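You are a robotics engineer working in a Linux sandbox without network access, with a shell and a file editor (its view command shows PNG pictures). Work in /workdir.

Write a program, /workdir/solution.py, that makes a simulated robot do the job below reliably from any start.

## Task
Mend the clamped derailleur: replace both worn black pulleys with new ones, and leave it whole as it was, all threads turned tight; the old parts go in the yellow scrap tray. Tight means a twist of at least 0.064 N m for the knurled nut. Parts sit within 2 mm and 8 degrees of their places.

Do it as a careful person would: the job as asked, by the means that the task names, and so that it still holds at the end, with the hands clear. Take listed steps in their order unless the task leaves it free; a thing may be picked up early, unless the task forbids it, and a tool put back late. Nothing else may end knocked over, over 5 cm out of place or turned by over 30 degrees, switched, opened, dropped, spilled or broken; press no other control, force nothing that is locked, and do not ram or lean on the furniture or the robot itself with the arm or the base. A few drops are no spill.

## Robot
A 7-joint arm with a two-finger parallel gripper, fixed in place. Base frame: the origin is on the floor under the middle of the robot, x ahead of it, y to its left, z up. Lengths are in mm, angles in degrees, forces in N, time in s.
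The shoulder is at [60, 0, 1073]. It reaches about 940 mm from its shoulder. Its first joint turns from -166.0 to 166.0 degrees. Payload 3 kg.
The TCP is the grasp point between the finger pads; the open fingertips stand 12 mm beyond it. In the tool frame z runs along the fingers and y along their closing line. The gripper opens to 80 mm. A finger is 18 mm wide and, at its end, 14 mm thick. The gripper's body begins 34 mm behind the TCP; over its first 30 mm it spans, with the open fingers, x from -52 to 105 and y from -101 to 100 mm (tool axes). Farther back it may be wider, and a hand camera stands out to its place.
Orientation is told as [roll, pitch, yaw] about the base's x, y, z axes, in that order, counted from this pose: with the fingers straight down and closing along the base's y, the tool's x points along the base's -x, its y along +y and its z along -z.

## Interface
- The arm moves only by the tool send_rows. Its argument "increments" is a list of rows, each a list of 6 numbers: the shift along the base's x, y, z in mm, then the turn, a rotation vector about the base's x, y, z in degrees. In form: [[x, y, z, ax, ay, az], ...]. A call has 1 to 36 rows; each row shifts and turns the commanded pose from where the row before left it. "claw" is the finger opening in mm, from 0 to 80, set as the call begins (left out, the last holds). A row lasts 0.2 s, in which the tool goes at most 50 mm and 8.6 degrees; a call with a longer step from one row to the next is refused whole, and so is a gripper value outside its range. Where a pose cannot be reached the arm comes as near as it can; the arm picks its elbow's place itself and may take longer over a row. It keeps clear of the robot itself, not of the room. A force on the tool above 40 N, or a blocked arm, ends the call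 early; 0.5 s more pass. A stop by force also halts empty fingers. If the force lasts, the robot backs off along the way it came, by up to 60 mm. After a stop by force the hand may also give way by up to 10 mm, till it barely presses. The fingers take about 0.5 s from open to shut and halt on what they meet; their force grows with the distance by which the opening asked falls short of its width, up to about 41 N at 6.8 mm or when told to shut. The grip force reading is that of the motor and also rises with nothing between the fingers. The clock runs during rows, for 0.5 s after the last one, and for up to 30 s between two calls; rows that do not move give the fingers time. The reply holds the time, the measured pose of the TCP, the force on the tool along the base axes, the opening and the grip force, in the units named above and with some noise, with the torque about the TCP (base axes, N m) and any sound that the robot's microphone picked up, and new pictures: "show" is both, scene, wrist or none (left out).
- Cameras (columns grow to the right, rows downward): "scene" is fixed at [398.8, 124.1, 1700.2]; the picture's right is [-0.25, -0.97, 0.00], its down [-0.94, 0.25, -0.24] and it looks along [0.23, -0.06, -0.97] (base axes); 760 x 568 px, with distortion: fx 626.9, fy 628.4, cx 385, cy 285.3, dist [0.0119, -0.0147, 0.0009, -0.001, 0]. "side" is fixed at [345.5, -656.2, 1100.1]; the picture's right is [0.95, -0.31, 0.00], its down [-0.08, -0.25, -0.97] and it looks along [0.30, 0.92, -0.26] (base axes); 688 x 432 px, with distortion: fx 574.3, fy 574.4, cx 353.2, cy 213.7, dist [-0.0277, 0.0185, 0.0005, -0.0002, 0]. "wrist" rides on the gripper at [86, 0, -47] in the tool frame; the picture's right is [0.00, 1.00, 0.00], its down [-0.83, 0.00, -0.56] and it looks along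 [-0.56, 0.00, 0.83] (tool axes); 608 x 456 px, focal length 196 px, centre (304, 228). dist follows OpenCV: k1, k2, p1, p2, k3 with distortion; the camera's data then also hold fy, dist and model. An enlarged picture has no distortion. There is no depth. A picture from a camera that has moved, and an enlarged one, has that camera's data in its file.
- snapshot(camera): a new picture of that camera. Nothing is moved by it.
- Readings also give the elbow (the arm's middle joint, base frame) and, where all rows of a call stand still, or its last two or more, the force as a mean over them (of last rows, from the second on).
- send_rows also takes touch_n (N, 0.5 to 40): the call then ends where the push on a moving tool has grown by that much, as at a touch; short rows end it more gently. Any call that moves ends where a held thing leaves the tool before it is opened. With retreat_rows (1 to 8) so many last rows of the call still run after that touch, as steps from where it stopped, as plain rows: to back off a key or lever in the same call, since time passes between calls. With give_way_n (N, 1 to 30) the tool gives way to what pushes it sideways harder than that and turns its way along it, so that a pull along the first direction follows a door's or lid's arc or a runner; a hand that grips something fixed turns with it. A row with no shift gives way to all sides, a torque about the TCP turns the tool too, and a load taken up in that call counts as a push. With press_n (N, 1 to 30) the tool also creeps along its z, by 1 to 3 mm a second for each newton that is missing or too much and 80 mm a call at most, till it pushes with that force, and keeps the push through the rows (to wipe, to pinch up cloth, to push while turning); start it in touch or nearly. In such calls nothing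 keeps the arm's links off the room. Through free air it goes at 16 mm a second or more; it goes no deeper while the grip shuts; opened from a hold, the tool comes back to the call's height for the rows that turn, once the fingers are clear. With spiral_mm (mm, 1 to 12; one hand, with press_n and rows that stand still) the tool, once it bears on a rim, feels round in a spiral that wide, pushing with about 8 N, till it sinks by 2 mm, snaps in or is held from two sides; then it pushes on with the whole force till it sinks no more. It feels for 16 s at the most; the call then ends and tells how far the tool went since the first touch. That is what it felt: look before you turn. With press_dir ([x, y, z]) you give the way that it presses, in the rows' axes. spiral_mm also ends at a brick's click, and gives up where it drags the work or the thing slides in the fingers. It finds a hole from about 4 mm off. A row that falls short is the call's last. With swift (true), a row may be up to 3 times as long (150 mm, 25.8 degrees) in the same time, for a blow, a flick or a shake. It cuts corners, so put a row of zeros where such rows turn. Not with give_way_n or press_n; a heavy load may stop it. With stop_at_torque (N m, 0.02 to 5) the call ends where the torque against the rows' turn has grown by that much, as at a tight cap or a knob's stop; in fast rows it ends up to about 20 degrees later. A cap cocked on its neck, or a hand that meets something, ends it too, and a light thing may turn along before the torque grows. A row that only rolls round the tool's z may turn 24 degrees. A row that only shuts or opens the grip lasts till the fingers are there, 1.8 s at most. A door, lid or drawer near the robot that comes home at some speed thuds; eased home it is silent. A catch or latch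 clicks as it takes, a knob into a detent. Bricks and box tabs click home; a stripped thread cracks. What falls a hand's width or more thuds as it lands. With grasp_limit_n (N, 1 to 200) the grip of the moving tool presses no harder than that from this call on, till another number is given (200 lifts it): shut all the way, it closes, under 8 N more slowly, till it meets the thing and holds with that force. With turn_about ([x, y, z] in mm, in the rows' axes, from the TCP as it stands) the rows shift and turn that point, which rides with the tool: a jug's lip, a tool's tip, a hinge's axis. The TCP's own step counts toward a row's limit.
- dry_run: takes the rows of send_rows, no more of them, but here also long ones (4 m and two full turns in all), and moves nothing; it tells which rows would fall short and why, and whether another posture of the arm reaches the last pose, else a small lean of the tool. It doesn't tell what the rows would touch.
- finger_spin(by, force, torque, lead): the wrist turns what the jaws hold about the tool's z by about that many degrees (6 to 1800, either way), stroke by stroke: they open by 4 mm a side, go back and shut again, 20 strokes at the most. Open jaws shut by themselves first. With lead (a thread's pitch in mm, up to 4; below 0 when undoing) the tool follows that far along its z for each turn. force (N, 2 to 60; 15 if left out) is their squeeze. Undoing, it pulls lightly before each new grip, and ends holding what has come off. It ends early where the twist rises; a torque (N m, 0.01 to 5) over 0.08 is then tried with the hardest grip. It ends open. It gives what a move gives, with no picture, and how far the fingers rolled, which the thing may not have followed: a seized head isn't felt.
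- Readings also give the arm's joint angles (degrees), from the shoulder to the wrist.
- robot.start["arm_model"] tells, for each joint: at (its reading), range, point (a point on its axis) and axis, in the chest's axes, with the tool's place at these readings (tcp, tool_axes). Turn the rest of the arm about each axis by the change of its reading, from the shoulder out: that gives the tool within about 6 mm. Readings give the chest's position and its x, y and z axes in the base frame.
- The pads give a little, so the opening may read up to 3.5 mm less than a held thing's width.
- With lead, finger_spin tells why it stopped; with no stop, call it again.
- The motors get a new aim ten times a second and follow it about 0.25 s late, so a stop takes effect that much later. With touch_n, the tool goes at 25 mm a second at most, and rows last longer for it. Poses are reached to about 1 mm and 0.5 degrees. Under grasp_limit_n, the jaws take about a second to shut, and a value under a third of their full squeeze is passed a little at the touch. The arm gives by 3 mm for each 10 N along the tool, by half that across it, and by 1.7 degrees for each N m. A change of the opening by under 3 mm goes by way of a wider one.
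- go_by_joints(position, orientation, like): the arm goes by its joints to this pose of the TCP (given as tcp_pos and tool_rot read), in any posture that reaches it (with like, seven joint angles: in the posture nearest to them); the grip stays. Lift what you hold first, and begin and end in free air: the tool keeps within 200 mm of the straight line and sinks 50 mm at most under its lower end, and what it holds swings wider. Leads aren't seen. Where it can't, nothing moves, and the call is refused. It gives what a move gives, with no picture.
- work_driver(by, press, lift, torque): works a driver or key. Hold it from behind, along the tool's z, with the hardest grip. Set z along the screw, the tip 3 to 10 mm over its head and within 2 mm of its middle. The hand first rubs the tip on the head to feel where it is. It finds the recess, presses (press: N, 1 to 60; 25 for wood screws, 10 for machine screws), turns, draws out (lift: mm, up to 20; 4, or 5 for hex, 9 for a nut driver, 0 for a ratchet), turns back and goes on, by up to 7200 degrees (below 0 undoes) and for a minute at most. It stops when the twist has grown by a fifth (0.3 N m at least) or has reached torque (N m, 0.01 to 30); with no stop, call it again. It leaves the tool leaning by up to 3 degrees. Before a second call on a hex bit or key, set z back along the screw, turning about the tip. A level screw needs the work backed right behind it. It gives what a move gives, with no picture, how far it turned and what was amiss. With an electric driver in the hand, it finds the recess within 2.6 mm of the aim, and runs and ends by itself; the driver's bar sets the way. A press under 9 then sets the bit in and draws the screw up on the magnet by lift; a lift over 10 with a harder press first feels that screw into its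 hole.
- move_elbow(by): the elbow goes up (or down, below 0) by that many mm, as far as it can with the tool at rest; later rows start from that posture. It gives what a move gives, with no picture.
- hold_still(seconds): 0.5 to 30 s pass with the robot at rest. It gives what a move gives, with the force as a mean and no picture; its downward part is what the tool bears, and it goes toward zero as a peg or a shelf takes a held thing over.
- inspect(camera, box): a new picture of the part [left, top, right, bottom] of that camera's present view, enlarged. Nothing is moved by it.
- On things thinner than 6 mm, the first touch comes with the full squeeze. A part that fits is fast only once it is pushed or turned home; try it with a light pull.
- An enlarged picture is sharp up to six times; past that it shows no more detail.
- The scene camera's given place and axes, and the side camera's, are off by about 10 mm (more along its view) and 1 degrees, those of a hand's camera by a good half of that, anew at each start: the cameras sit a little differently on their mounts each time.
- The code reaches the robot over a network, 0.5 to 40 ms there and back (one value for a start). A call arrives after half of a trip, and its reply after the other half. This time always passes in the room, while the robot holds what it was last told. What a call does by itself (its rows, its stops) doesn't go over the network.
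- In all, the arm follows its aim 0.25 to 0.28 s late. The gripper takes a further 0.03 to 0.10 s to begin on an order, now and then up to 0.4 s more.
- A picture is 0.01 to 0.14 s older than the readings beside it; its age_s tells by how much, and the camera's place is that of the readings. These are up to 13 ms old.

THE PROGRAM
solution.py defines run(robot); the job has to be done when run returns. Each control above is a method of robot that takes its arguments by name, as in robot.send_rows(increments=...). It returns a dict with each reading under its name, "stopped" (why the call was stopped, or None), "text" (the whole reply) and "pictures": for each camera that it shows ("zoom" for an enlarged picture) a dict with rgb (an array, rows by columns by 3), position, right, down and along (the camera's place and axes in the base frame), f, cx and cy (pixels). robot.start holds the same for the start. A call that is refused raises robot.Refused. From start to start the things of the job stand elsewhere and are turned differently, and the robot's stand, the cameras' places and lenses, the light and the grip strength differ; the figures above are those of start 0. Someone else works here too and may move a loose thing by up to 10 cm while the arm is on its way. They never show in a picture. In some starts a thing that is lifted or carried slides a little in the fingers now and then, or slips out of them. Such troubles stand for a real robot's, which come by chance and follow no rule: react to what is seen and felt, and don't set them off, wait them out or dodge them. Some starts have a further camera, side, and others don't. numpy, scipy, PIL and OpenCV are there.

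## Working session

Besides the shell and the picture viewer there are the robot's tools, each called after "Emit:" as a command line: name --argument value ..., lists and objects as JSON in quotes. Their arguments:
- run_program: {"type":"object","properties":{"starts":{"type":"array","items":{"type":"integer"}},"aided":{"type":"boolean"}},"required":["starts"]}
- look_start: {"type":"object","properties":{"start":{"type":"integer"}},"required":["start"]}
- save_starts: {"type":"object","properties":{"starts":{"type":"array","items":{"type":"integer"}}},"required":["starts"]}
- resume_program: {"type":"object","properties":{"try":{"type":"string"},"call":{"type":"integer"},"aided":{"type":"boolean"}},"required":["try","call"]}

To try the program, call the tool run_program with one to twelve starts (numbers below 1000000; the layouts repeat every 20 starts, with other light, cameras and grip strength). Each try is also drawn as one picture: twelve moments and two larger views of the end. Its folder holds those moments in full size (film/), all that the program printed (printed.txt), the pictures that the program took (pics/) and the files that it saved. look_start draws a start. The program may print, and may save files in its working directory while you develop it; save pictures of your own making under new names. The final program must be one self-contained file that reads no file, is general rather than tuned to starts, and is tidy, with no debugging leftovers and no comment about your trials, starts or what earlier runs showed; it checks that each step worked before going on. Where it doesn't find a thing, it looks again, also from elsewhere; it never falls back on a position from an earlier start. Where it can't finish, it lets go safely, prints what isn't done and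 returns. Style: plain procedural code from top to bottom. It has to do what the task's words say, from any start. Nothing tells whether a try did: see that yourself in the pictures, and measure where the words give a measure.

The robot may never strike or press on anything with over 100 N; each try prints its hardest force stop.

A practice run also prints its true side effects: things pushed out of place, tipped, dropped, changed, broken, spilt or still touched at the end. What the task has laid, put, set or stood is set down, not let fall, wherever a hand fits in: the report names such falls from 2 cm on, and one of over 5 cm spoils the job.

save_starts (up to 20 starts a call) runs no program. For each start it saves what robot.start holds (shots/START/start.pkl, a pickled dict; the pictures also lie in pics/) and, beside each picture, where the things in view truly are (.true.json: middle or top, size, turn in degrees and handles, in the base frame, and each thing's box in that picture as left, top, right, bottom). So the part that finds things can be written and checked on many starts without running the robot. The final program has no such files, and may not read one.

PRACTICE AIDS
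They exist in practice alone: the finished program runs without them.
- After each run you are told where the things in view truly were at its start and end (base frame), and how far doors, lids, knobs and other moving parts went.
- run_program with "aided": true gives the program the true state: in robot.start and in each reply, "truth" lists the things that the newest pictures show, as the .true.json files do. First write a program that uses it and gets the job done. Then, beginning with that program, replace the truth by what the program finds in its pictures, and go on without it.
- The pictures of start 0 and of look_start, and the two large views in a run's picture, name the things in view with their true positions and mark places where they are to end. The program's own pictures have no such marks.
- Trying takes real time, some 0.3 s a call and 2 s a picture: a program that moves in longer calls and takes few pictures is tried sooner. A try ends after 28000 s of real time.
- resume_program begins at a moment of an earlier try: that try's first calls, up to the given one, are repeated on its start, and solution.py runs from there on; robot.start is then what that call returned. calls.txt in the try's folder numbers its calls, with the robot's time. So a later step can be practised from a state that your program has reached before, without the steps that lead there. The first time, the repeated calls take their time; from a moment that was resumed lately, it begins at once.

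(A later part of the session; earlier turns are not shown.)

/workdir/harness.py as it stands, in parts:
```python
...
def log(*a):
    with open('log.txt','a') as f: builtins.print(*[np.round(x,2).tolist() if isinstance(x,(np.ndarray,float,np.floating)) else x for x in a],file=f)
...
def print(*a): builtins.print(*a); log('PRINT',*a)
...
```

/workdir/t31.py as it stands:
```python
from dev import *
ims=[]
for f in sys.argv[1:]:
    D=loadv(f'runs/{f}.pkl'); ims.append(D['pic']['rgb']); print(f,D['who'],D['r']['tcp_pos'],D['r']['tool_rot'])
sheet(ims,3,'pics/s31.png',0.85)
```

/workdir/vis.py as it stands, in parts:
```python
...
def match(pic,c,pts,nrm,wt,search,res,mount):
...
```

Emit:
run_program --starts '[0,1,2,3,4,5,6,7,8,9,10,11]' --aided true

```text
start 0: the program ran to its end; ended at 988 s after 688 calls; force stops 0; side effects: none; picture: runs/026_start0/film.png
truly, at the start (base frame, mm): cage plate middle [668.0, 95.0, 795.0], turned -90.0 degrees; new red pulley middle [536.0, -18.0, 762.0], turned -89.0 degrees; new red pulley middle [537.0, -94.0, 762.0], turned -89.0 degrees; knurled nut middle [668.0, 131.0, 798.0], turned -90.0 degrees; knurled nut middle [668.0, 59.0, 798.0], turned -90.0 degrees; worn black pulley middle [668.0, 131.0, 787.0], turned -90.0 degrees; worn black pulley middle [668.0, 59.0, 787.0], turned -90.0 degrees; yellow scrap tray top [639.0, 225.0, 747.0], turned -5.0 degrees; yellow scrap tray middle [639.0, 226.0, 756.0], turned -5.0 degrees
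truly, at the end (base frame, mm): cage plate middle [668.0, 95.0, 795.0], turned -90.0 degrees; new red pulley middle [668.0, 131.0, 787.0], turned -164.0 degrees; new red pulley middle [668.0, 59.0, 787.0], turned 0.0 degrees; knurled nut middle [668.0, 131.0, 798.0], turned 7.0 degrees; knurled nut middle [668.0, 59.0, 798.0], turned 29.0 degrees; worn black pulley middle [636.0, 196.0, 752.0], turned 133.0 degrees; worn black pulley middle [639.0, 236.0, 752.0], turned -50.0 degrees; yellow scrap tray top [638.0, 223.0, 747.0], turned -3.0 degrees; yellow scrap tray middle [638.0, 224.0, 756.0], turned -3.0 degrees; peg board middle [586.0, -55.0, 751.0], turned -89.0 degrees; leaflet middle [946.0, 48.0, 873.0], turned -91.0 degrees; shiny eighteen-tooth sprocket middle [656.0, -190.0, 785.0], turned -90.0 degrees; shiny twenty-five-tooth sprocket middle [705.0, -190.0, 799.0], turned -90.0 degrees; shiny fourteen-tooth sprocket middle [608.0, -190.0, 777.0], turned -90.0 degrees; shiny twenty-two-tooth sprocket middle [753.0, -190.0, 793.0], turned -90.0 degrees; slotted block middle [703.0, -190.0, 751.0], turned -90.0 degrees
The cage plate slipped out of the fingers; looking for it.
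The new red pulley slipped out of the fingers; looking for it.
The cage plate slipped out of the fingers; looking for it.
The knurled nut slipped out of the fingers; looking for it.
Done: new pulleys fitted, both nuts tight, worn pulleys in the tray.

start 1: the program ran to its end; ended at 931 s after 680 calls; force stops 0; side effects: none; picture: runs/026_start1/film.png
truly, at the start (base frame, mm): cage plate middle [618.0, 195.0, 795.0], turned -90.0 degrees; new red pulley middle [544.0, 93.0, 762.0], turned -91.0 degrees; new red pulley middle [543.0, 17.0, 762.0], turned -91.0 degrees; knurled nut middle [618.0, 231.0, 798.0], turned -90.0 degrees; knurled nut middle [618.0, 159.0, 798.0], turned -90.0 degrees; worn black pulley middle [618.0, 231.0, 787.0], turned -90.0 degrees; worn black pulley middle [618.0, 159.0, 787.0], turned -90.0 degrees; yellow scrap tray top [658.0, 350.0, 744.0], turned -90.0 degrees
truly, at the end (base frame, mm): cage plate middle [618.0, 195.0, 795.0], turned -90.0 degrees; new red pulley middle [618.0, 231.0, 787.0], turned -65.0 degrees; new red pulley middle [618.0, 159.0, 787.0], turned -147.0 degrees; knurled nut middle [618.0, 231.0, 798.0], turned 157.0 degrees; knurled nut middle [618.0, 159.0, 798.0], turned 12.0 degrees; worn black pulley middle [681.0, 341.0, 748.0], turned -90.0 degrees; worn black pulley middle [642.0, 341.0, 749.0], turned -89.0 degrees; yellow scrap tray top [662.0, 350.0, 744.0], turned -89.0 degrees; yellow scrap tray middle [662.0, 350.0, 753.0], turned -89.0 degrees; peg board middle [594.0, 54.0, 751.0], turned -91.0 degrees; leaflet middle [912.0, 171.0, 873.0], turned -92.0 degrees; shiny twenty-five-tooth sprocket middle [655.0, -90.0, 799.0], turned -90.0 degrees;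 shiny eighteen-tooth sprocket middle [606.0, -90.0, 785.0], turned -90.0 degrees; shiny twenty-two-tooth sprocket middle [702.0, -90.0, 793.0], turned -90.0 degrees; shiny fourteen-tooth sprocket middle [558.0, -90.0, 777.0], turned -90.0 degrees; shiny thirty-two-tooth sprocket middle [751.0, -90.0, 813.0], turned -90.0 degrees
The cage plate slipped out of the fingers; looking for it.
The new red pulley slipped out of the fingers; looking for it.
The cage plate slipped out of the fingers; looking for it.
The knurled nut slipped out of the fingers; looking for it.
Done: new pulleys fitted, both nuts tight, worn pulleys in the tray.

start 2: the program ran to its end; ended at 377 s after 295 calls; force stops 0; side effects: none; picture: runs/026_start2/film.png
truly, at the start (base frame, mm): cage plate middle [618.0, 145.0, 795.0], turned -90.0 degrees; new red pulley middle [557.0, 38.0, 762.0], turned -89.0 degrees; new red pulley middle [557.0, -37.0, 762.0], turned -89.0 degrees; knurled nut middle [618.0, 181.0, 798.0], turned -90.0 degrees; knurled nut middle [618.0, 109.0, 798.0], turned -90.0 degrees; worn black pulley middle [618.0, 181.0, 787.0], turned -90.0 degrees; worn black pulley middle [618.0, 109.0, 787.0], turned -90.0 degrees; yellow scrap tray top [523.0, 165.0, 747.0], turned 126.0 degrees; yellow scrap tray middle [522.0, 165.0, 756.0], turned 126.0 degrees; peg board middle [607.0, 1.0, 751.0], turned -89.0 degrees; shiny fourteen-tooth sprocket middle [558.0, -140.0, 777.0], turned -90.0 degrees; shiny eighteen-tooth sprocket middle [606.0, -140.0, 785.0], turned -90.0 degrees; shiny twenty-five-tooth sprocket middle [655.0, -140.0, 799.0], turned -90.0 degrees
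truly, at the end (base frame, mm): cage plate middle [618.0, 145.0, 795.0], turned -90.0 degrees; new red pulley middle [557.0, 38.0, 762.0], turned -89.0 degrees; new red pulley middle [557.0, -37.0, 762.0], turned -89.0 degrees; knurled nut middle [403.0, 82.0, 748.0], turned -89.0 degrees; knurled nut middle [618.0, 109.0, 798.0], turned -90.0 degrees; worn black pulley middle [618.0, 181.0, 787.0], turned -90.0 degrees; worn black pulley middle [618.0, 109.0, 787.0], turned -90.0 degrees; yellow scrap tray top [524.0, 161.0, 747.0], turned 128.0 degrees; yellow scrap tray middle [523.0, 161.0, 756.0], turned 128.0 degrees; peg board middle [607.0, 1.0, 751.0], turned -89.0 degrees; shiny fourteen-tooth sprocket middle [558.0, -140.0, 777.0], turned -90.0 degrees; shiny eighteen-tooth sprocket middle [606.0, -140.0, 785.0], turned -90.0 degrees; shiny twenty-five-tooth sprocket middle [655.0, -140.0, 799.0], turned -90.0 degrees; slotted block middle [653.0, -140.0, 751.0], turned -90.0 degrees; shiny twenty-two-tooth sprocket middle [702.0, -140.0, 793.0], turned -90.0 degrees; sprocket spacer middle [557.0, -262.0, 767.0], turned -90.0 degrees
The knurled nut slipped out of the fingers; looking for it.
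Stopped: the knurled nut could not be put in its place. Not done: take the nuts off; take the plate off; scrap the worn pulleys; fit the new pulleys; put the plate back; screw the nuts on and tighten them; check the tray.

start 3: the program ran to its end; ended at 574 s after 461 calls; force stops 0; side effects: none; picture: runs/026_start3/film.png
truly, at the start (base frame, mm): cage plate middle [668.0, 195.0, 795.0], turned -90.0 degrees; new red pulley middle [554.0, 92.0, 762.0], turned -95.0 degrees; new red pulley middle [548.0, 16.0, 762.0], turned -95.0 degrees; knurled nut middle [668.0, 231.0, 798.0], turned -90.0 degrees; knurled nut middle [668.0, 159.0, 798.0], turned -90.0 degrees; worn black pulley middle [668.0, 231.0, 787.0], turned -90.0 degrees; worn black pulley middle [668.0, 159.0, 787.0], turned -90.0 degrees; yellow scrap tray top [708.0, 350.0, 744.0], turned -90.0 degrees; yellow scrap tray middle [708.0, 350.0, 753.0], turned -90.0 degrees; peg board middle [601.0, 50.0, 751.0], turned -95.0 degrees
truly, at the end (base frame, mm): cage plate middle [591.0, 214.0, 744.0], turned -36.0 degrees; new red pulley middle [554.0, 92.0, 762.0], turned -95.0 degrees; new red pulley middle [548.0, 16.0, 762.0], turned -95.0 degrees; knurled nut middle [517.0, 192.0, 745.0], turned 175.0 degrees; knurled nut middle [517.0, 245.0, 745.0], turned -124.0 degrees; worn black pulley middle [668.0, 231.0, 787.0], turned -91.0 degrees; worn black pulley middle [668.0, 159.0, 787.0], turned -90.0 degrees; yellow scrap tray top [708.0, 350.0, 744.0], turned -90.0 degrees; peg board middle [601.0, 50.0, 751.0], turned -95.0 degrees; yellow scrap tray middle [708.0, 350.0, 753.0], turned -90.0 degrees; shiny fourteen-tooth sprocket middle [608.0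, -90.0, 777.0], turned -90.0 degrees; shiny eighteen-tooth sprocket middle [656.0, -90.0, 785.0], turned -90.0 degrees; shiny twenty-five-tooth sprocket middle [705.0, -90.0, 799.0], turned -90.0 degrees; shiny twenty-two-tooth sprocket middle [752.0, -90.0, 793.0], turned -90.0 degrees; slotted block middle [703.0, -90.0, 751.0], turned -90.0 degrees; shiny thirty-two-tooth sprocket middle [801.0, -90.0, 813.0], turned -90.0 degrees
The knurled nut slipped out of the fingers; looking for it.
The cage plate slipped out of the fingers; looking for it.
Stopped: the cage plate could not be put in its place. Not done: take the plate off; scrap the worn pulleys; fit the new pulleys; put the plate back; screw the nuts on and tighten them; check the tray.

start 4: the program ran to its end; ended at 1004 s after 854 calls; force stops 0; side effects: none; picture: runs/026_start4/film.png
truly, at the start (base frame, mm): cage plate middle [504.0, -370.0, 795.0], turned -135.0 degrees; new red pulley middle [386.0, -401.0, 762.0], turned -138.0 degrees; new red pulley middle [329.0, -452.0, 762.0], turned -138.0 degrees; knurled nut middle [530.0, -344.0, 798.0], turned -135.0 degrees; knurled nut middle [479.0, -395.0, 798.0], turned -135.0 degrees; worn black pulley middle [530.0, -344.0, 787.0], turned -135.0 degrees; worn black pulley middle [479.0, -395.0, 787.0], turned -135.0 degrees; yellow scrap tray top [642.0, -289.0, 744.0], turned -135.0 degrees
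truly, at the end (base frame, mm): cage plate middle [448.0, -291.0, 744.0], turned -136.0 degrees; new red pulley middle [530.0, -344.0, 787.0], turned -110.0 degrees; new red pulley middle [479.0, -396.0, 787.0], turned -176.0 degrees; knurled nut middle [400.0, -264.0, 745.0], turned -168.0 degrees; knurled nut middle [364.0, -299.0, 745.0], turned -162.0 degrees; worn black pulley middle [652.0, -310.0, 748.0], turned 53.0 degrees; worn black pulley middle [624.0, -282.0, 749.0], turned -135.0 degrees; yellow scrap tray top [643.0, -289.0, 744.0], turned -135.0 degrees; peg board middle [391.0, -463.0, 751.0], turned -138.0 degrees; yellow scrap tray middle [643.0, -289.0, 753.0], turned -135.0 degrees; shiny fourteen-tooth sprocket middle [260.0, -529.0, 777.0], turned -135.0 degrees; shiny eighteen-tooth sprocket middle [294.0, -563.0, 785.0], turned -135.0 degrees; shiny twenty-five-tooth sprocket middle [328.0, -597.0, 799.0], turned -135.0 degrees; slotted block middle [327.0, -596.0, 751.0], turned -135.0 degrees; shiny twenty-two-tooth sprocket middle [362.0, -631.0, 793.0], turned -135.0 degrees; shiny thirty-two-tooth sprocket middle [397.0, -666.0, 813.0], turned -135.0 degrees
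The knurled nut slipped out of the fingers; looking for it.
The worn black pulley slipped out of the fingers; looking for it.
The cage plate slipped out of the fingers; looking for it.
Stopped: the cage plate could not be put in its place. Not done: put the plate back; screw the nuts on and tighten them; check the tray.

start 5: the program ran to its end; ended at 547 s after 403 calls; force stops 0; side effects: none; picture: runs/026_start5/film.png
truly, at the start (base frame, mm): cage plate middle [668.0, 195.0, 795.0], turned -90.0 degrees; new red pulley middle [623.0, 83.0, 762.0], turned -92.0 degrees; new red pulley middle [621.0, 7.0, 762.0], turned -92.0 degrees; knurled nut middle [668.0, 231.0, 798.0], turned -90.0 degrees; knurled nut middle [668.0, 159.0, 798.0], turned -90.0 degrees; worn black pulley middle [668.0, 231.0, 787.0], turned -90.0 degrees; worn black pulley middle [668.0, 159.0, 787.0], turned -90.0 degrees; yellow scrap tray top [677.0, 323.0, 747.0], turned 171.0 degrees
truly, at the end (base frame, mm): cage plate middle [455.0, 156.0, 744.0], turned -90.0 degrees; new red pulley middle [623.0, 83.0, 762.0], turned -92.0 degrees; new red pulley middle [621.0, 7.0, 762.0], turned -92.0 degrees; knurled nut middle [517.0, 191.0, 745.0], turned -122.0 degrees; knurled nut middle [499.0, 235.0, 745.0], turned 6.0 degrees; worn black pulley middle [672.0, 295.0, 752.0], turned 127.0 degrees; worn black pulley middle [671.0, 182.0, 793.0], turned -77.0 degrees; yellow scrap tray top [675.0, 320.0, 747.0], turned 171.0 degrees; yellow scrap tray middle [675.0, 320.0, 756.0], turned 171.0 degrees; peg board middle [672.0, 43.0, 751.0], turned -92.0 degrees; shiny fourteen-tooth sprocket middle [608.0, -90.0, 777.0], turned -90.0 degrees
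The knurled nut slipped out of the fingers; looking for it.
The cage plate slipped out of the fingers; looking for it.
The worn black pulley slipped out of the fingers; looking for it.
Stopped: the worn black pulley was not found. Not done: scrap the worn pulleys; fit the new pulleys; put the plate back; screw the nuts on and tighten them; check the tray.

start 6: the program ran to its end; ended at 995 s after 731 calls; force stops 0; side effects: pulley worn was dropped, not set down; picture: runs/026_start6/film.png
truly, at the start (base frame, mm): cage plate middle [668.0, 195.0, 795.0], turned -90.0 degrees; new red pulley middle [591.0, 103.0, 762.0], turned -100.0 degrees; new red pulley middle [577.0, 28.0, 762.0], turned -100.0 degrees; knurled nut middle [668.0, 231.0, 798.0], turned -90.0 degrees; knurled nut middle [668.0, 159.0, 798.0], turned -90.0 degrees; worn black pulley middle [668.0, 231.0, 787.0], turned -90.0 degrees; worn black pulley middle [668.0, 159.0, 787.0], turned -90.0 degrees; yellow scrap tray top [708.0, 350.0, 744.0], turned -90.0 degrees; peg board middle [634.0, 57.0, 751.0], turned -100.0 degrees; shiny fourteen-tooth sprocket middle [608.0, -90.0, 777.0], turned -90.0 degrees
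truly, at the end (base frame, mm): cage plate middle [668.0, 195.0, 795.0], turned -90.0 degrees; new red pulley middle [668.0, 231.0, 787.0], turned -49.0 degrees; new red pulley middle [668.0, 159.0, 787.0], turned -163.0 degrees; knurled nut middle [668.0, 231.0, 798.0], turned 130.0 degrees; knurled nut middle [668.0, 159.0, 798.0], turned 38.0 degrees; worn black pulley middle [733.0, 341.0, 748.0], turned -99.0 degrees; worn black pulley middle [692.0, 341.0, 749.0], turned -165.0 degrees; yellow scrap tray top [711.0, 351.0, 744.0], turned -91.0 degrees; yellow scrap tray middle [711.0, 351.0, 753.0], turned -91.0 degrees; peg board middle [634.0, 57.0, 751.0], turned -100.0 degrees; leaflet middle [956.0, 126.0, 873.0], turned -82.0 degrees; shiny twenty-five-tooth sprocket middle [705.0, -90.0, 799.0], turned -90.0 degrees; shiny eighteen-tooth sprocket middle [656.0, -90.0, 785.0], turned -90.0 degrees; shiny twenty-two-tooth sprocket middle [752.0, -90.0, 793.0], turned -90.0 degrees; shiny fourteen-tooth sprocket middle [608.0, -90.0, 777.0], turned -90.0 degrees; shiny thirty-two-tooth sprocket middle [801.0, -90.0, 813.0], turned -90.0 degrees
The knurled nut slipped out of the fingers; looking for it.
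The cage plate slipped out of the fingers; looking for it.
The worn black pulley slipped out of the fingers; looking for it.
The worn black pulley slipped out of the fingers; looking for it.
The knurled nut slipped out of the fingers; looking for it.
The knurled nut slipped out of the fingers; looking for it.
Done: new pulleys fitted, both nuts tight, worn pulleys in the tray.

start 7: the program ran to its end; ended at 1177 s after 907 calls; force stops 0; side effects: pulley worn was dropped, not set down; picture: runs/026_start7/film.png
truly, at the start (base frame, mm): cage plate middle [618.0, 195.0, 795.0], turned -90.0 degrees; new red pulley middle [570.0, 84.0, 762.0], turned -94.0 degrees; new red pulley middle [564.0, 8.0, 762.0], turned -94.0 degrees; knurled nut middle [618.0, 231.0, 798.0], turned -90.0 degrees; knurled nut middle [618.0, 159.0, 798.0], turned -90.0 degrees; worn black pulley middle [618.0, 231.0, 787.0], turned -90.0 degrees; worn black pulley middle [618.0, 159.0, 787.0], turned -90.0 degrees; yellow scrap tray top [530.0, 242.0, 744.0], turned 8.0 degrees; yellow scrap tray middle [530.0, 242.0, 753.0], turned 8.0 degrees; peg board middle [617.0, 42.0, 751.0], turned -94.0 degrees; shiny fourteen-tooth sprocket middle [558.0, -90.0, 777.0], turned -90.0 degrees; shiny eighteen-tooth sprocket middle [606.0, -90.0, 785.0], turned -90.0 degrees
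truly, at the end (base frame, mm): cage plate middle [618.0, 195.0, 795.0], turned -90.0 degrees; new red pulley middle [618.0, 231.0, 787.0], turned -98.0 degrees; new red pulley middle [618.0, 159.0, 787.0], turned -130.0 degrees; knurled nut middle [618.0, 231.0, 798.0], turned -37.0 degrees; knurled nut middle [509.0, 194.0, 751.0], turned 59.0 degrees; worn black pulley middle [522.0, 293.0, 748.0], turned 127.0 degrees; worn black pulley middle [531.0, 243.0, 748.0], turned -89.0 degrees; yellow scrap tray top [533.0, 254.0, 744.0], turned 4.0 degrees; shiny fourteen-tooth sprocket middle [558.0, -90.0, 777.0], turned -90.0 degrees; shiny eighteen-tooth sprocket middle [606.0, -90.0, 785.0], turned -90.0 degrees; peg board middle [617.0, 42.0, 751.0], turned -94.0 degrees; shiny twenty-five-tooth sprocket middle [655.0, -90.0, 799.0], turned -90.0 degrees; yellow scrap tray middle [533.0, 254.0, 753.0], turned 4.0 degrees; sprocket spacer middle [557.0, -212.0, 767.0], turned -90.0 degrees; slotted block middle [653.0, -90.0, 751.0], turned -90.0 degrees; shiny twenty-two-tooth sprocket middle [702.0, -90.0, 793.0], turned -90.0 degrees
The knurled nut slipped out of the fingers; looking for it.
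The cage plate slipped out of the fingers; looking for it.
The worn black pulley slipped out of the fingers; looking for it.
The knurled nut slipped out of the fingers; looking for it.
Stopped: the knurled nut was not found. Not done: screw the nuts on and tighten them; check the tray.

start 8: the program ran to its end; ended at 581 s after 453 calls; force stops 0; side effects: none; picture: runs/026_start8/film.png
truly, at the start (base frame, mm): cage plate middle [718.0, 195.0, 795.0], turned -90.0 degrees; new red pulley middle [620.0, 106.0, 762.0], turned -98.0 degrees; new red pulley middle [609.0, 31.0, 762.0], turned -98.0 degrees; knurled nut middle [718.0, 231.0, 798.0], turned -90.0 degrees; knurled nut middle [718.0, 159.0, 798.0], turned -90.0 degrees; worn black pulley middle [718.0, 231.0, 787.0], turned -90.0 degrees; worn black pulley middle [718.0, 159.0, 787.0], turned -90.0 degrees; yellow scrap tray top [755.0, 323.0, 747.0], turned 31.0 degrees; sprocket spacer middle [657.0, -212.0, 767.0], turned -90.0 degrees; shiny fourteen-tooth sprocket middle [658.0, -90.0, 777.0], turned -90.0 degrees; lockring middle [653.0, -300.0, 747.0], turned -90.0 degrees; shiny eighteen-tooth sprocket middle [706.0, -90.0, 785.0], turned -90.0 degrees; axle end cap middle [653.0, -380.0, 750.0], turned -90.0 degrees; sprocket spacer middle [721.0, -212.0, 767.0], turned -90.0 degrees; shiny twenty-five-tooth sprocket middle [755.0, -90.0, 799.0], turned -90.0 degrees
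truly, at the end (base frame, mm): cage plate middle [565.0, 169.0, 744.0], turned -144.0 degrees; new red pulley middle [620.0, 106.0, 762.0], turned -98.0 degrees; new red pulley middle [609.0, 31.0, 762.0], turned -98.0 degrees; knurled nut middle [569.0, 193.0, 745.0], turned -41.0 degrees; knurled nut middle [567.0, 246.0, 745.0], turned -116.0 degrees; worn black pulley middle [718.0, 231.0, 787.0], turned -90.0 degrees; worn black pulley middle [718.0, 159.0, 787.0], turned -90.0 degrees; yellow scrap tray top [755.0, 323.0, 747.0], turned 31.0 degrees; peg board middle [664.0, 62.0, 751.0], turned -98.0 degrees; yellow scrap tray middle [755.0, 323.0, 756.0], turned 31.0 degrees; shiny fourteen-tooth sprocket middle [658.0, -90.0, 777.0], turned -90.0 degrees; shiny eighteen-tooth sprocket middle [706.0, -90.0, 785.0], turned -90.0 degrees; shiny twenty-five-tooth sprocket middle [755.0, -90.0, 799.0], turned -90.0 degrees; slotted block middle [753.0, -90.0, 751.0], turned -90.0 degrees; shiny twenty-two-tooth sprocket middle [802.0, -90.0, 793.0], turned -90.0 degrees; shiny thirty-two-tooth sprocket middle [851.0, -90.0, 813.0], turned -90.0 degrees
The knurled nut slipped out of the fingers; looking for it.
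The cage plate slipped out of the fingers; looking for it.
Stopped: the cage plate could not be put in its place. Not done: take the plate off; scrap the worn pulleys; fit the new pulleys; put the plate back; screw the nuts on and tighten them; check the tray.

start 9: the program ran to its end; ended at 1024 s after 729 calls; force stops 0; side effects: pulley worn was dropped, not set down; picture: runs/026_start9/film.png
truly, at the start (base frame, mm): cage plate middle [370.0, 646.0, 795.0], turned -45.0 degrees; new red pulley middle [345.0, 467.0, 762.0], turned -48.0 degrees; new red pulley middle [395.0, 410.0, 762.0], turned -48.0 degrees; knurled nut middle [344.0, 671.0, 798.0], turned -45.0 degrees; knurled nut middle [395.0, 620.0, 798.0], turned -45.0 degrees; worn black pulley middle [344.0, 671.0, 787.0], turned -45.0 degrees; worn black pulley middle [395.0, 620.0, 787.0], turned -45.0 degrees; yellow scrap tray top [272.0, 699.0, 747.0], turned 152.0 degrees; shiny fourteen-tooth sprocket middle [529.0, 402.0, 777.0], turned -45.0 degrees; shiny eighteen-tooth sprocket middle [563.0, 436.0, 785.0], turned -45.0 degrees; peg board middle [407.0, 472.0, 751.0], turned -48.0 degrees; sprocket spacer middle [614.0, 315.0, 767.0], turned -45.0 degrees; shiny twenty-five-tooth sprocket middle [597.0, 470.0, 799.0], turned -45.0 degrees; sprocket spacer middle [660.0, 360.0, 767.0], turned -45.0 degrees; slotted block middle [596.0, 469.0, 751.0], turned -45.0 degrees; shiny twenty-two-tooth sprocket middle [631.0, 504.0, 793.0], turned -45.0 degrees
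truly, at the end (base frame, mm): cage plate middle [370.0, 646.0, 795.0], turned -45.0 degrees; new red pulley middle [395.0, 621.0, 787.0], turned -135.0 degrees; new red pulley middle [344.0, 671.0, 787.0], turned -54.0 degrees; knurled nut middle [344.0, 671.0, 798.0], turned -166.0 degrees; knurled nut middle [395.0, 620.0, 798.0], turned 125.0 degrees; worn black pulley middle [247.0, 681.0, 750.0], turned -88.0 degrees; worn black pulley middle [294.0, 717.0, 752.0], turned -45.0 degrees; yellow scrap tray top [274.0, 702.0, 747.0], turned 150.0 degrees; yellow scrap tray middle [273.0, 703.0, 756.0], turned 150.0 degrees; peg board middle [407.0, 472.0, 751.0], turned -48.0 degrees; leaflet middle [613.0, 837.0, 873.0], turned -43.0 degrees; shiny twenty-five-tooth sprocket middle [597.0, 470.0, 799.0], turned -45.0 degrees; shiny eighteen-tooth sprocket middle [563.0, 436.0, 785.0], turned -45.0 degrees; shiny twenty-two-tooth sprocket middle [631.0, 504.0, 793.0], turned -45.0 degrees; shiny fourteen-tooth sprocket middle [529.0, 402.0, 777.0], turned -45.0 degrees; shiny thirty-two-tooth sprocket middle [666.0, 538.0, 813.0], turned -45.0 degrees
The knurled nut slipped out of the fingers; looking for it.
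The worn black pulley slipped out of the fingers; looking for it.
The cage plate slipped out of the fingers; looking for it.
Done: new pulleys fitted, both nuts tight, worn pulleys in the tray.

start 10: the program ran to its end; ended at 1319 s after 1026 calls; force stops 2, the hardest at 40 N; side effects: none; picture: runs/026_start10/film.png
truly, at the start (base frame, mm): cage plate middle [618.0, 245.0, 795.0], turned -90.0 degrees; new red pulley middle [549.0, 133.0, 762.0], turned -88.0 degrees; new red pulley middle [551.0, 57.0, 762.0], turned -88.0 degrees; knurled nut middle [618.0, 281.0, 798.0], turned -90.0 degrees; knurled nut middle [618.0, 209.0, 798.0], turned -90.0 degrees; worn black pulley middle [618.0, 281.0, 787.0], turned -90.0 degrees; worn black pulley middle [618.0, 209.0, 787.0], turned -90.0 degrees; yellow scrap tray top [658.0, 400.0, 744.0], turned -90.0 degrees; sprocket spacer middle [557.0, -162.0, 767.0], turned -90.0 degrees; shiny fourteen-tooth sprocket middle [558.0, -40.0, 777.0], turned -90.0 degrees; lockring middle [553.0, -250.0, 747.0], turned -90.0 degrees; shiny eighteen-tooth sprocket middle [606.0, -40.0, 785.0], turned -90.0 degrees; sprocket spacer middle [621.0, -162.0, 767.0], turned -90.0 degrees; axle end cap middle [553.0, -330.0, 750.0], turned -90.0 degrees; shiny twenty-five-tooth sprocket middle [655.0, -40.0, 799.0], turned -90.0 degrees; peg board middle [653.0, -162.0, 754.0], turned -90.0 degrees
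truly, at the end (base frame, mm): cage plate middle [618.0, 245.0, 795.0], turned -90.0 degrees; new red pulley middle [618.0, 281.0, 787.0], turned 15.0 degrees; new red pulley middle [618.0, 209.0, 787.0], turned -131.0 degrees; knurled nut middle [618.0, 281.0, 798.0], turned 4.0 degrees; knurled nut middle [618.0, 209.0, 798.0], turned -109.0 degrees; worn black pulley middle [679.0, 391.0, 748.0], turned 120.0 degrees; worn black pulley middle [639.0, 392.0, 749.0], turned -91.0 degrees; yellow scrap tray top [658.0, 400.0, 744.0], turned -90.0 degrees; yellow scrap tray middle [658.0, 400.0, 753.0], turned -90.0 degrees; peg board middle [600.0, 97.0, 751.0], turned -88.0 degrees; leaflet middle [909.0, 205.0, 873.0], turned -96.0 degrees; shiny twenty-five-tooth sprocket middle [655.0, -40.0, 799.0], turned -90.0 degrees; shiny eighteen-tooth sprocket middle [606.0, -40.0, 785.0], turned -90.0 degrees; shiny twenty-two-tooth sprocket middle [702.0, -40.0, 793.0], turned -90.0 degrees; shiny fourteen-tooth sprocket middle [558.0, -40.0, 777.0], turned -90.0 degrees; shiny thirty-two-tooth sprocket middle [751.0, -40.0, 813.0], turned -90.0 degrees
The knurled nut slipped out of the fingers; looking for it.
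The cage plate slipped out of the fingers; looking for it.
The worn black pulley slipped out of the fingers; looking for it.
The new red pulley slipped out of the fingers; looking for it.
The cage plate slipped out of the fingers; looking for it.
The knurled nut slipped out of the fingers; looking for it.
Done: new pulleys fitted, both nuts tight, worn pulleys in the tray.

start 11: the program ran to its end; ended at 1066 s after 843 calls; force stops 1, the hardest at 40 N; side effects: pulley worn was dropped, not set down; picture: runs/026_start11/film.png
truly, at the start (base frame, mm): cage plate middle [668.0, 245.0, 795.0], turned -90.0 degrees; new red pulley middle [622.0, 133.0, 762.0], turned -90.0 degrees; new red pulley middle [622.0, 57.0, 762.0], turned -90.0 degrees; knurled nut middle [668.0, 281.0, 798.0], turned -90.0 degrees; knurled nut middle [668.0, 209.0, 798.0], turned -90.0 degrees; worn black pulley middle [668.0, 281.0, 787.0], turned -90.0 degrees; worn black pulley middle [668.0, 209.0, 787.0], turned -90.0 degrees; yellow scrap tray top [708.0, 400.0, 744.0], turned -90.0 degrees
truly, at the end (base frame, mm): cage plate middle [588.0, 231.0, 744.0], turned -95.0 degrees; new red pulley middle [668.0, 281.0, 786.0], turned -32.0 degrees; new red pulley middle [668.0, 209.0, 786.0], turned 131.0 degrees; knurled nut middle [517.0, 241.0, 745.0], turned -131.0 degrees; knurled nut middle [518.0, 295.0, 745.0], turned 63.0 degrees; worn black pulley middle [745.0, 391.0, 748.0], turned -15.0 degrees; worn black pulley middle [690.0, 390.0, 748.0], turned 148.0 degrees; yellow scrap tray top [711.0, 400.0, 744.0], turned -90.0 degrees; peg board middle [672.0, 95.0, 751.0], turned -91.0 degrees; yellow scrap tray middle [711.0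, 400.0, 753.0], turned -90.0 degrees; shiny fourteen-tooth sprocket middle [608.0, -40.0, 777.0], turned -90.0 degrees; shiny eighteen-tooth sprocket middle [656.0, -40.0, 785.0], turned -90.0 degrees; shiny twenty-five-tooth sprocket middle [705.0, -40.0, 799.0], turned -90.0 degrees; shiny twenty-two-tooth sprocket middle [752.0, -40.0, 793.0], turned -90.0 degrees; slotted block middle [703.0, -40.0, 751.0], turned -90.0 degrees; shiny thirty-two-tooth sprocket middle [801.0, -40.0, 813.0], turned -90.0 degrees
The knurled nut slipped out of the fingers; looking for it.
The cage plate slipped out of the fingers; looking for it.
The worn black pulley slipped out of the fingers; looking for it.
The worn black pulley slipped out of the fingers; looking for it.
The new red pulley slipped out of the fingers; looking for it.
The new red pulley slipped out of the fingers; looking for it.
The cage plate slipped out of the fingers; looking for it.
Stopped: the cage plate could not be put in its place. Not done: put the plate back; screw the nuts on and tighten them; check the tray.
```

```bash
cd /workdir && cat > dr.py <<'E'
import sys,glob,re
for d in sorted(glob.glob(f'/workdir/runs/{sys.argv[1]}*'),key=lambda s:int(s.split('start')[-1])):
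    L=open(d+'/log.txt').read().split('\n'); print(d.split('/')[-1]); last=0
    ev=[]
    for i,l in enumerate(L):
        m=re.match(r'#(\d+)',l)
        if m: last=int(m[1])
        if l.startswith('PRINT FORCED'):
            t=None; picks=0; n=last; ok=None
            for k in L[i+1:]:
                if k.startswith('PRINT FORCED'): break
                m=re.match(r'#(\d+)',k)
                if m: n=int(m[1])
                if t is None and 'TRUE' in k and ' 2 [' in k: t=k[k.index('TRUE')+5:]
                if 'choose_grip' in k: picks+=1
                if re.search(r'pick/move .* g [345]\d\.',k): ok=n; break
            print('  #%d'%last,l[13:],'->',t,'| picks',picks,'calls',n-last,'' if ok else 'FAILED')
        elif l.startswith('PRINT Stopped'): print('  ',l[6:70])
E
python3 dr.py 026
```

```text
026_start0
  #199 plate at [-142.0, 29.0, 92.0] tilt 0.0 -> [524.0, 123.0, 750.0] yaw -76.0 tilt 11 | picks 1 calls 27 
  #322 left new at [-115.0, -93.0, 92.0] tilt 18.0 -> [526.0, 27.0, 744.0] yaw -153.0 tilt 0 | picks 1 calls 30 
  #419 plate at [-166.0, 35.0, 91.0] tilt 18.0 -> [512.0, 130.0, 750.0] yaw -95.0 tilt 7 | picks 1 calls 41 
  #578 right nut at [-100.0, -43.0, 92.0] tilt 18.0 -> [574.0, 53.0, 745.0] yaw -62.0 tilt 0 | picks 1 calls 25 
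026_start1
  #195 plate at [-149.0, -3.0, 91.0] tilt 9.0 -> [471.0, 197.0, 754.0] yaw -88.0 tilt 0 | picks 1 calls 29 
  #320 left new at [-74.0, -103.0, 91.0] tilt 18.0 -> [544.0, 93.0, 762.0] yaw -92.0 tilt 0 | picks 1 calls 33 
  #425 plate at [-205.0, -4.0, 74.0] tilt 0.0 -> [411.0, 192.0, 744.0] yaw -86.0 tilt 0 | picks 1 calls 20 
  #479 left nut at [-80.0, 15.0, 92.0] tilt 9.0 -> [536.0, 212.0, 745.0] yaw 17.0 tilt 0 | picks 1 calls 26 
026_start2
  #102 left nut at [-108.0, 3.0, 91.0] tilt 18.0 -> [514.0, 202.0, 754.0] yaw 135.0 tilt 88 | picks 13 calls 182 
   Stopped: the knurled nut could not be put in its place. Not done
026_start3
  #101 left nut at [-151.0, -2.0, 76.0] tilt 0.0 -> [530.0, 208.0, 745.0] yaw 44.0 tilt 180 | picks 1 calls 20 
  #225 plate at [-23.0, -1.0, 91.0] tilt 9.0 -> [592.0, 216.0, 744.0] yaw -36.0 tilt 179 | picks 13 calls 236 FAILED
   Stopped: the cage plate could not be put in its place. Not done:
026_start4
  #173 right nut at [-149.0, 52.0, 74.0] tilt 0.0 -> [427.0, -232.0, 745.0] yaw -164.0 tilt 0 | picks 1 calls 20 
  #268 left old at [7.0, 72.0, 160.0] tilt 18.0 -> [551.0, -310.0, 746.0] yaw -129.0 tilt 12 | picks 1 calls 31 
  #520 plate at [-97.0, 15.0, 46.0] tilt 0.0 -> [446.0, -291.0, 744.0] yaw -135.0 tilt 0 | picks 1 calls 18 
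   Stopped: the cage plate could not be put in its place. Not done:
026_start5
  #175 right nut at [-48.0, -14.0, 93.0] tilt 18.0 -> [576.0, 231.0, 745.0] yaw -80.0 tilt 0 | picks 1 calls 29 
  #235 plate at [-194.0, -35.0, 93.0] tilt 9.0 -> [469.0, 160.0, 744.0] yaw -71.0 tilt 0 | picks 1 calls 18 
  #322 right old at [1.0, -18.0, 167.0] tilt 18.0 -> [671.0, 178.0, 794.0] yaw -82.0 tilt 25 | picks 1 calls 31 
   Stopped: the worn black pulley was not found. Not done: scrap th
026_start6
  #101 left nut at [-121.0, 4.0, 92.0] tilt 18.0 -> [539.0, 148.0, 745.0] yaw 98.0 tilt 180 | picks 1 calls 26 
  #231 plate at [-136.0, -2.0, 91.0] tilt 18.0 -> [547.0, 184.0, 744.0] yaw -141.0 tilt 0 | picks 1 calls 28 
  #295 left old at [38.0, 138.0, 138.0] tilt 9.0 -> [704.0, 335.0, 748.0] yaw -91.0 tilt 0 | picks 1 calls 24 
  #352 right old at [18.0, 70.0, 161.0] tilt 0.0 -> [642.0, 282.0, 744.0] yaw -168.0 tilt 0 | picks 1 calls 22 
  #504 left nut at [-36.0, 25.0, 93.0] tilt 18.0 -> [587.0, 208.0, 745.0] yaw -21.0 tilt 0 | picks 1 calls 29 
  #622 right nut at [-104.0, 23.0, 92.0] tilt 18.0 -> [557.0, 223.0, 745.0] yaw -83.0 tilt 0 | picks 1 calls 27 
026_start7
  #97 left nut at [-55.0, 20.0, 94.0] tilt 18.0 -> [531.0, 228.0, 749.0] yaw -126.0 tilt 180 | picks 1 calls 26 
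  #224 plate at [-165.0, -22.0, 92.0] tilt 18.0 -> [461.0, 171.0, 750.0] yaw -116.0 tilt 26 | picks 6 calls 110 
  #403 right old at [-88.0, 45.0, 153.0] tilt 0.0 -> [527.0, 236.0, 751.0] yaw -82.0 tilt 14 | picks 5 calls 85 
  #808 right nut at [-88.0, 2.0, 93.0] tilt 18.0 -> [618.0, 231.0, 798.0] yaw -37.0 tilt 0 | picks 1 calls 99 FAILED
   Stopped: the knurled nut was not found. Not done: screw the nuts
026_start8
  #175 right nut at [-151.0, 51.0, 75.0] tilt 0.0 -> [567.0, 249.0, 745.0] yaw -128.0 tilt 0 | picks 1 calls 18 
  #225 plate at [-158.0, -3.0, 91.0] tilt 9.0 -> [564.0, 170.0, 746.0] yaw -140.0 tilt 165 | picks 13 calls 228 FAILED
   Stopped: the cage plate could not be put in its place. Not done:
026_start9
  #99 left nut at [-9.0, 33.0, 92.0] tilt 0.0 -> [340.0, 662.0, 798.0] yaw -39.0 tilt 0 | picks 4 calls 73 
  #311 left old at [-48.0, 102.0, 115.0] tilt 18.0 -> [263.0, 684.0, 751.0] yaw -111.0 tilt 4 | picks 1 calls 25 
  #485 plate at [-76.0, 37.0, 92.0] tilt 18.0 -> [305.0, 610.0, 765.0] yaw -49.0 tilt 25 | picks 1 calls 28 
026_start10
  #170 right nut at [-97.0, 21.0, 91.0] tilt 9.0 -> [521.0, 262.0, 748.0] yaw 35.0 tilt 90 | picks 1 calls 25 
  #253 plate at [-181.0, -2.0, 92.0] tilt 9.0 -> [441.0, 247.0, 744.0] yaw -89.0 tilt 0 | picks 1 calls 31 
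  #313 left old at [1.0, 36.0, 123.0] tilt 9.0 -> [642.0, 255.0, 782.0] yaw -55.0 tilt 9 | picks 6 calls 104 
  #486 left new at [-11.0, 10.0, 91.0] tilt 0.0 -> [570.0, 261.0, 745.0] yaw -83.0 tilt 8 | picks 1 calls 24 
  #621 plate at [-98.0, -3.0, 74.0] tilt 0.0 -> [521.0, 243.0, 744.0] yaw -90.0 tilt 0 | picks 1 calls 16 
  #726 left nut at [-43.0, 25.0, 91.0] tilt 9.0 -> [573.0, 250.0, 745.0] yaw -122.0 tilt 0 | picks 10 calls 123 
026_start11
  #170 right nut at [-93.0, 18.0, 91.0] tilt 18.0 -> [598.0, 263.0, 748.0] yaw -92.0 tilt 90 | picks 1 calls 27 
  #257 plate at [-205.0, -3.0, 84.0] tilt 0.0 -> [463.0, 243.0, 744.0] yaw -90.0 tilt 0 | picks 1 calls 17 
  #306 left old at [-0.0, 35.0, 120.0] tilt 18.0 -> [692.0, 260.0, 783.0] yaw -85.0 tilt 13 | picks 4 calls 76 
  #417 right old at [12.0, 43.0, 160.0] tilt 9.0 -> [695.0, 327.0, 745.0] yaw 143.0 tilt 174 | picks 1 calls 27 
  #481 left new at [-19.0, -21.0, 90.0] tilt 0.0 -> [585.0, 231.0, 744.0] yaw -123.0 tilt 180 | picks 1 calls 27 
  #543 right new at [-10.0, -63.0, 93.0] tilt 9.0 -> [656.0, 123.0, 754.0] yaw 146.0 tilt 180 | picks 1 calls 26 
  #605 plate at [-12.0, 0.0, 90.0] tilt 0.0 -> [586.0, 229.0, 744.0] yaw -98.0 tilt 180 | picks 13 calls 238 FAILED
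   Stopped: the cage plate could not be put in its place. Not done:
```

```bash
cd /workdir && grep -nE "PRINT|fit new red pulley 2|slip_on |sits |measure_grip|bring/pick/look PIC|sits/look PIC" runs/026_start11/log.txt | awk -F: '$1>700' | cut -c1-190 | head -40
```

```text
703:#534 bring/pick/look PIC
704:    fit new red pulley 2 [621.49, 56.31, 757.72] yaw 23.93 slant 0.75 score 0.6 TRUE [622.0, 56.0, 762.0] yaw -90.0 tilt 0
715:PRINT FORCED right new at [-10.0, -63.0, 93.0] tilt 9.0
720:PRINT The new red pulley slipped out of the fingers; looking for it.
739:#563 bring/pick/look PIC
740:    fit new red pulley 2 [656.04, 123.51, 750.72] yaw 31.07 slant 0.42 score 0.72 TRUE [656.0, 123.0, 754.0] yaw 146.0 tilt 180
751:#573 slip_on/measure_grip/look 761.9 667.4 208.8 828.1 r 0.1 0.1 -90.2 F 0.25 0.43 -0.66 Mz 0.03 w 47.8 g 39.0 j2 38/64 | 0.0 0.0 0.0
752:#574 slip_on/measure_grip/look PIC
755:    measure_grip [-0.38, 0.1, -13.04] [-0.18, -0.6, 106.08]
762:#581 bring/mount/slip_on 771.5 667.9 209.1 795.9 r -0.1 -0.4 -90.3 F -0.86 0.45 2.97 Mz -0.01 w 47.8 g 39.1 j2 42/66 the tool went since the first touch: [-0.1, 0.1, -10.2] stopped in ro
763:    slip_on right new -0.22
773:#590 mount/sits/look PIC
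774:    fit new red pulley 2 [667.87, 208.76, 782.95] yaw 15.8 slant 0.76 score 0.67 TRUE [668.0, 209.0, 786.0] yaw 131.0 tilt 180
775:    sits right new True [-0.04, -0.25, -0.14] 0.76
785:#598 bring/pick/look PIC
795:PRINT FORCED plate at [-12.0, 0.0, 90.0] tilt 0.0
798:PRINT The cage plate slipped out of the fingers; looking for it.
820:#624 bring/pick/look PIC
842:#641 bring/pick/look PIC
869:#663 bring/pick/look PIC
890:#680 bring/pick/look PIC
911:#696 bring/pick/look PIC
933:#714 bring/pick/look PIC
956:#732 bring/pick/look PIC
977:#748 bring/pick/look PIC
1003:#769 bring/pick/look PIC
1023:#785 bring/pick/look PIC
1045:#802 bring/pick/look PIC
1065:#818 bring/pick/look PIC
1089:#837 bring/pick/look PIC
1096:PRINT Stopped: the cage plate could not be put in its place. Not done: put the plate back; screw the nuts on and tighten them; check the tray.
```

```bash
cd /workdir && for r in 025_start40 025_start45 025_start46 025_start48 025_start51; do grep -E "^    (slip_on (left|right) new|sits (left|right) new|slip_on plate|sits plate)" runs/$r/log.txt | tr '\n' ' '; echo; done; grep -h "fit new red pulley 2" runs/02[125]*/log.txt | awk '{print $NF}' | sort | uniq -c;  grep -h "fit worn black pulley 2" runs/02[125]*/log.txt | awk '{print $NF}' | sort -n| uniq -c
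```

```text
    slip_on left new -0.23     sits left new True [0.11, 0.42, -0.32] 0.73     slip_on right new -0.14     sits right new True [0.2, 0.45, -0.55] 1.0     slip_on plate 0.03     sits plate True [0.13, 0.29, -0.24] 0.77 
    slip_on left new -0.04     sits left new True [-0.29, 0.17, -0.53] 0.9     slip_on right new -0.26     sits right new True [0.47, 0.4, -0.11] 0.67     slip_on plate 0.2     sits plate True [-0.25, -0.38, 0.08] 1.16 
    slip_on left new -0.53     sits left new True [0.34, 0.43, -0.87] 0.94     slip_on right new -0.29     sits right new True [-0.09, -0.41, -0.48] 0.75     slip_on plate 1.95     sits plate True [0.73, 0.18, -0.34] 1.09 
    slip_on left new -0.02     sits left new True [-0.3, 0.47, -0.52] 0.84     slip_on right new -0.15     sits right new True [0.1, -0.33, -0.76] 1.2     slip_on plate 2.1     sits plate True [0.44, -0.29, -0.17] 0.88 
    slip_on left new -0.33     sits left new True [-0.17, 0.56, -0.27] 0.8     slip_on right new -0.52     sits right new True [0.44, -0.18, -0.29] 0.68     slip_on plate -0.14     sits plate True [-0.07, 0.52, -0.21] 0.89 
    130 0
     65 0
```

```bash
cd /workdir && python3 t31.py 026_start11/v0534 026_start11/v0563 026_start11/v0590 026_start11/v0624 026_start8/v0242 026_start8/v0247 2>&1 || grep -n "PIC" runs/026_start8/log.txt | awk -F'#' '{n=$2+0; if(n>225&&n<262) print}'
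```

```text
026_start11/v0534 bring/pick/look [619.3, 57.0, 808.9] [-0.1, 0.0, -66.2]
026_start11/v0563 bring/pick/look [655.3, 123.7, 801.2] [0.0, 0.0, -75.3]
026_start11/v0590 mount/sits/look [714.6, 209.3, 851.6] [-0.1, -0.1, -0.3]
026_start11/v0624 bring/pick/look [586.6, 229.2, 799.3] [0.1, 0.2, 82.7]
Traceback (most recent call last):
  File "/workdir/t31.py", line 4, in <module>
    D=loadv(f'runs/{f}.pkl'); ims.append(D['pic']['rgb']); print(f,D['who'],D['r']['tcp_pos'],D['r']['tool_rot'])
  File "/workdir/dev.py", line 19, in loadv
    D=load(f); D['pic']['rgb']=cv2.imdecode(D['pic']['rgb'],cv2.IMREAD_UNCHANGED); return D
  File "/workdir/dev.py", line 5, in load
    def load(f): return pickle.load(open(f,'rb'))
                                    ~~~~^^^^^^^^
FileNotFoundError: [Errno 2] No such file or directory: 'runs/026_start8/v0242.pkl'
315:#234 find/look_closely/look PIC
320:#238 pick/find/look PIC
324:#241 find/look_closely/look PIC
332:#246 bring/pick/look PIC
346:#258 find/look_closely/look PIC
```

```bash
cd /workdir && python3 t31.py 026_start11/v0534 026_start11/v0563 026_start11/v0590 026_start11/v0624 026_start8/v0241 026_start8/v0246; grep -h "fit cage plate" runs/026_start8/log.txt | tail -32 | head -8 | cut -c1-150;  grep -h "fit cage plate" runs/026_start11/log.txt | tail -4 | cut -c1-150
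```

```text
026_start11/v0534 bring/pick/look [619.3, 57.0, 808.9] [-0.1, 0.0, -66.2]
026_start11/v0563 bring/pick/look [655.3, 123.7, 801.2] [0.0, 0.0, -75.3]
026_start11/v0590 mount/sits/look [714.6, 209.3, 851.6] [-0.1, -0.1, -0.3]
026_start11/v0624 bring/pick/look [586.6, 229.2, 799.3] [0.1, 0.2, 82.7]
026_start8/v0241 find/look_closely/look [563.4, 169.5, 851.3] [-0.1, 0.1, 90.1]
026_start8/v0246 bring/pick/look [571.2, 160.8, 801.5] [11.3, -0.6, 39.9]
    fit cage plate 1 [565.17, 169.57, 746.24] yaw 36.22 slant 0.13 score 0.75 TRUE [565.0, 169.0, 744.0] yaw -144.0 tilt 180
    fit cage plate 1 [565.53, 169.39, 745.79] yaw 36.26 slant 0.15 score 0.78 TRUE [565.0, 169.0, 744.0] yaw -144.0 tilt 180
    fit cage plate 1 [547.6, 182.22, 746.9] yaw 71.77 slant 1.58 score 0.32 TRUE [565.0, 169.0, 744.0] yaw -144.0 tilt 180
    fit cage plate 2 [565.32, 169.38, 746.29] yaw 36.21 slant 0.41 score 0.75 TRUE [565.0, 169.0, 744.0] yaw -144.0 tilt 180
    fit cage plate 1 [565.29, 169.5, 746.31] yaw 36.21 slant 0.33 score 0.74 TRUE [565.0, 169.0, 744.0] yaw -144.0 tilt 180
    fit cage plate 1 [565.42, 169.48, 746.13] yaw 36.23 slant 0.25 score 0.78 TRUE [565.0, 169.0, 744.0] yaw -144.0 tilt 180
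    fit cage plate 1 [548.23, 154.08, 748.44] yaw 49.0 slant 1.39 score 0.14 TRUE [565.0, 169.0, 744.0] yaw -144.0 tilt 180
    fit cage plate 2 [565.42, 169.51, 745.98] yaw 36.23 slant 0.32 score 0.75 TRUE [565.0, 169.0, 744.0] yaw -144.0 tilt 180
    fit cage plate 1 [588.2, 230.82, 745.93] yaw 84.61 slant 0.28 score 0.8 TRUE [588.0, 231.0, 744.0] yaw -95.0 tilt 180
    fit cage plate 1 [602.73, 215.28, 744.11] yaw 69.78 slant 5.88 score 0.17 TRUE [588.0, 231.0, 744.0] yaw -95.0 tilt 180
    fit cage plate 2 [587.96, 230.74, 746.05] yaw 84.53 slant 0.21 score 0.79 TRUE [588.0, 231.0, 744.0] yaw -95.0 tilt 180
    fit cage plate 1 [587.89, 230.74, 745.9] yaw 84.57 slant 0.44 score 0.81 TRUE [588.0, 231.0, 744.0] yaw -95.0 tilt 180
```

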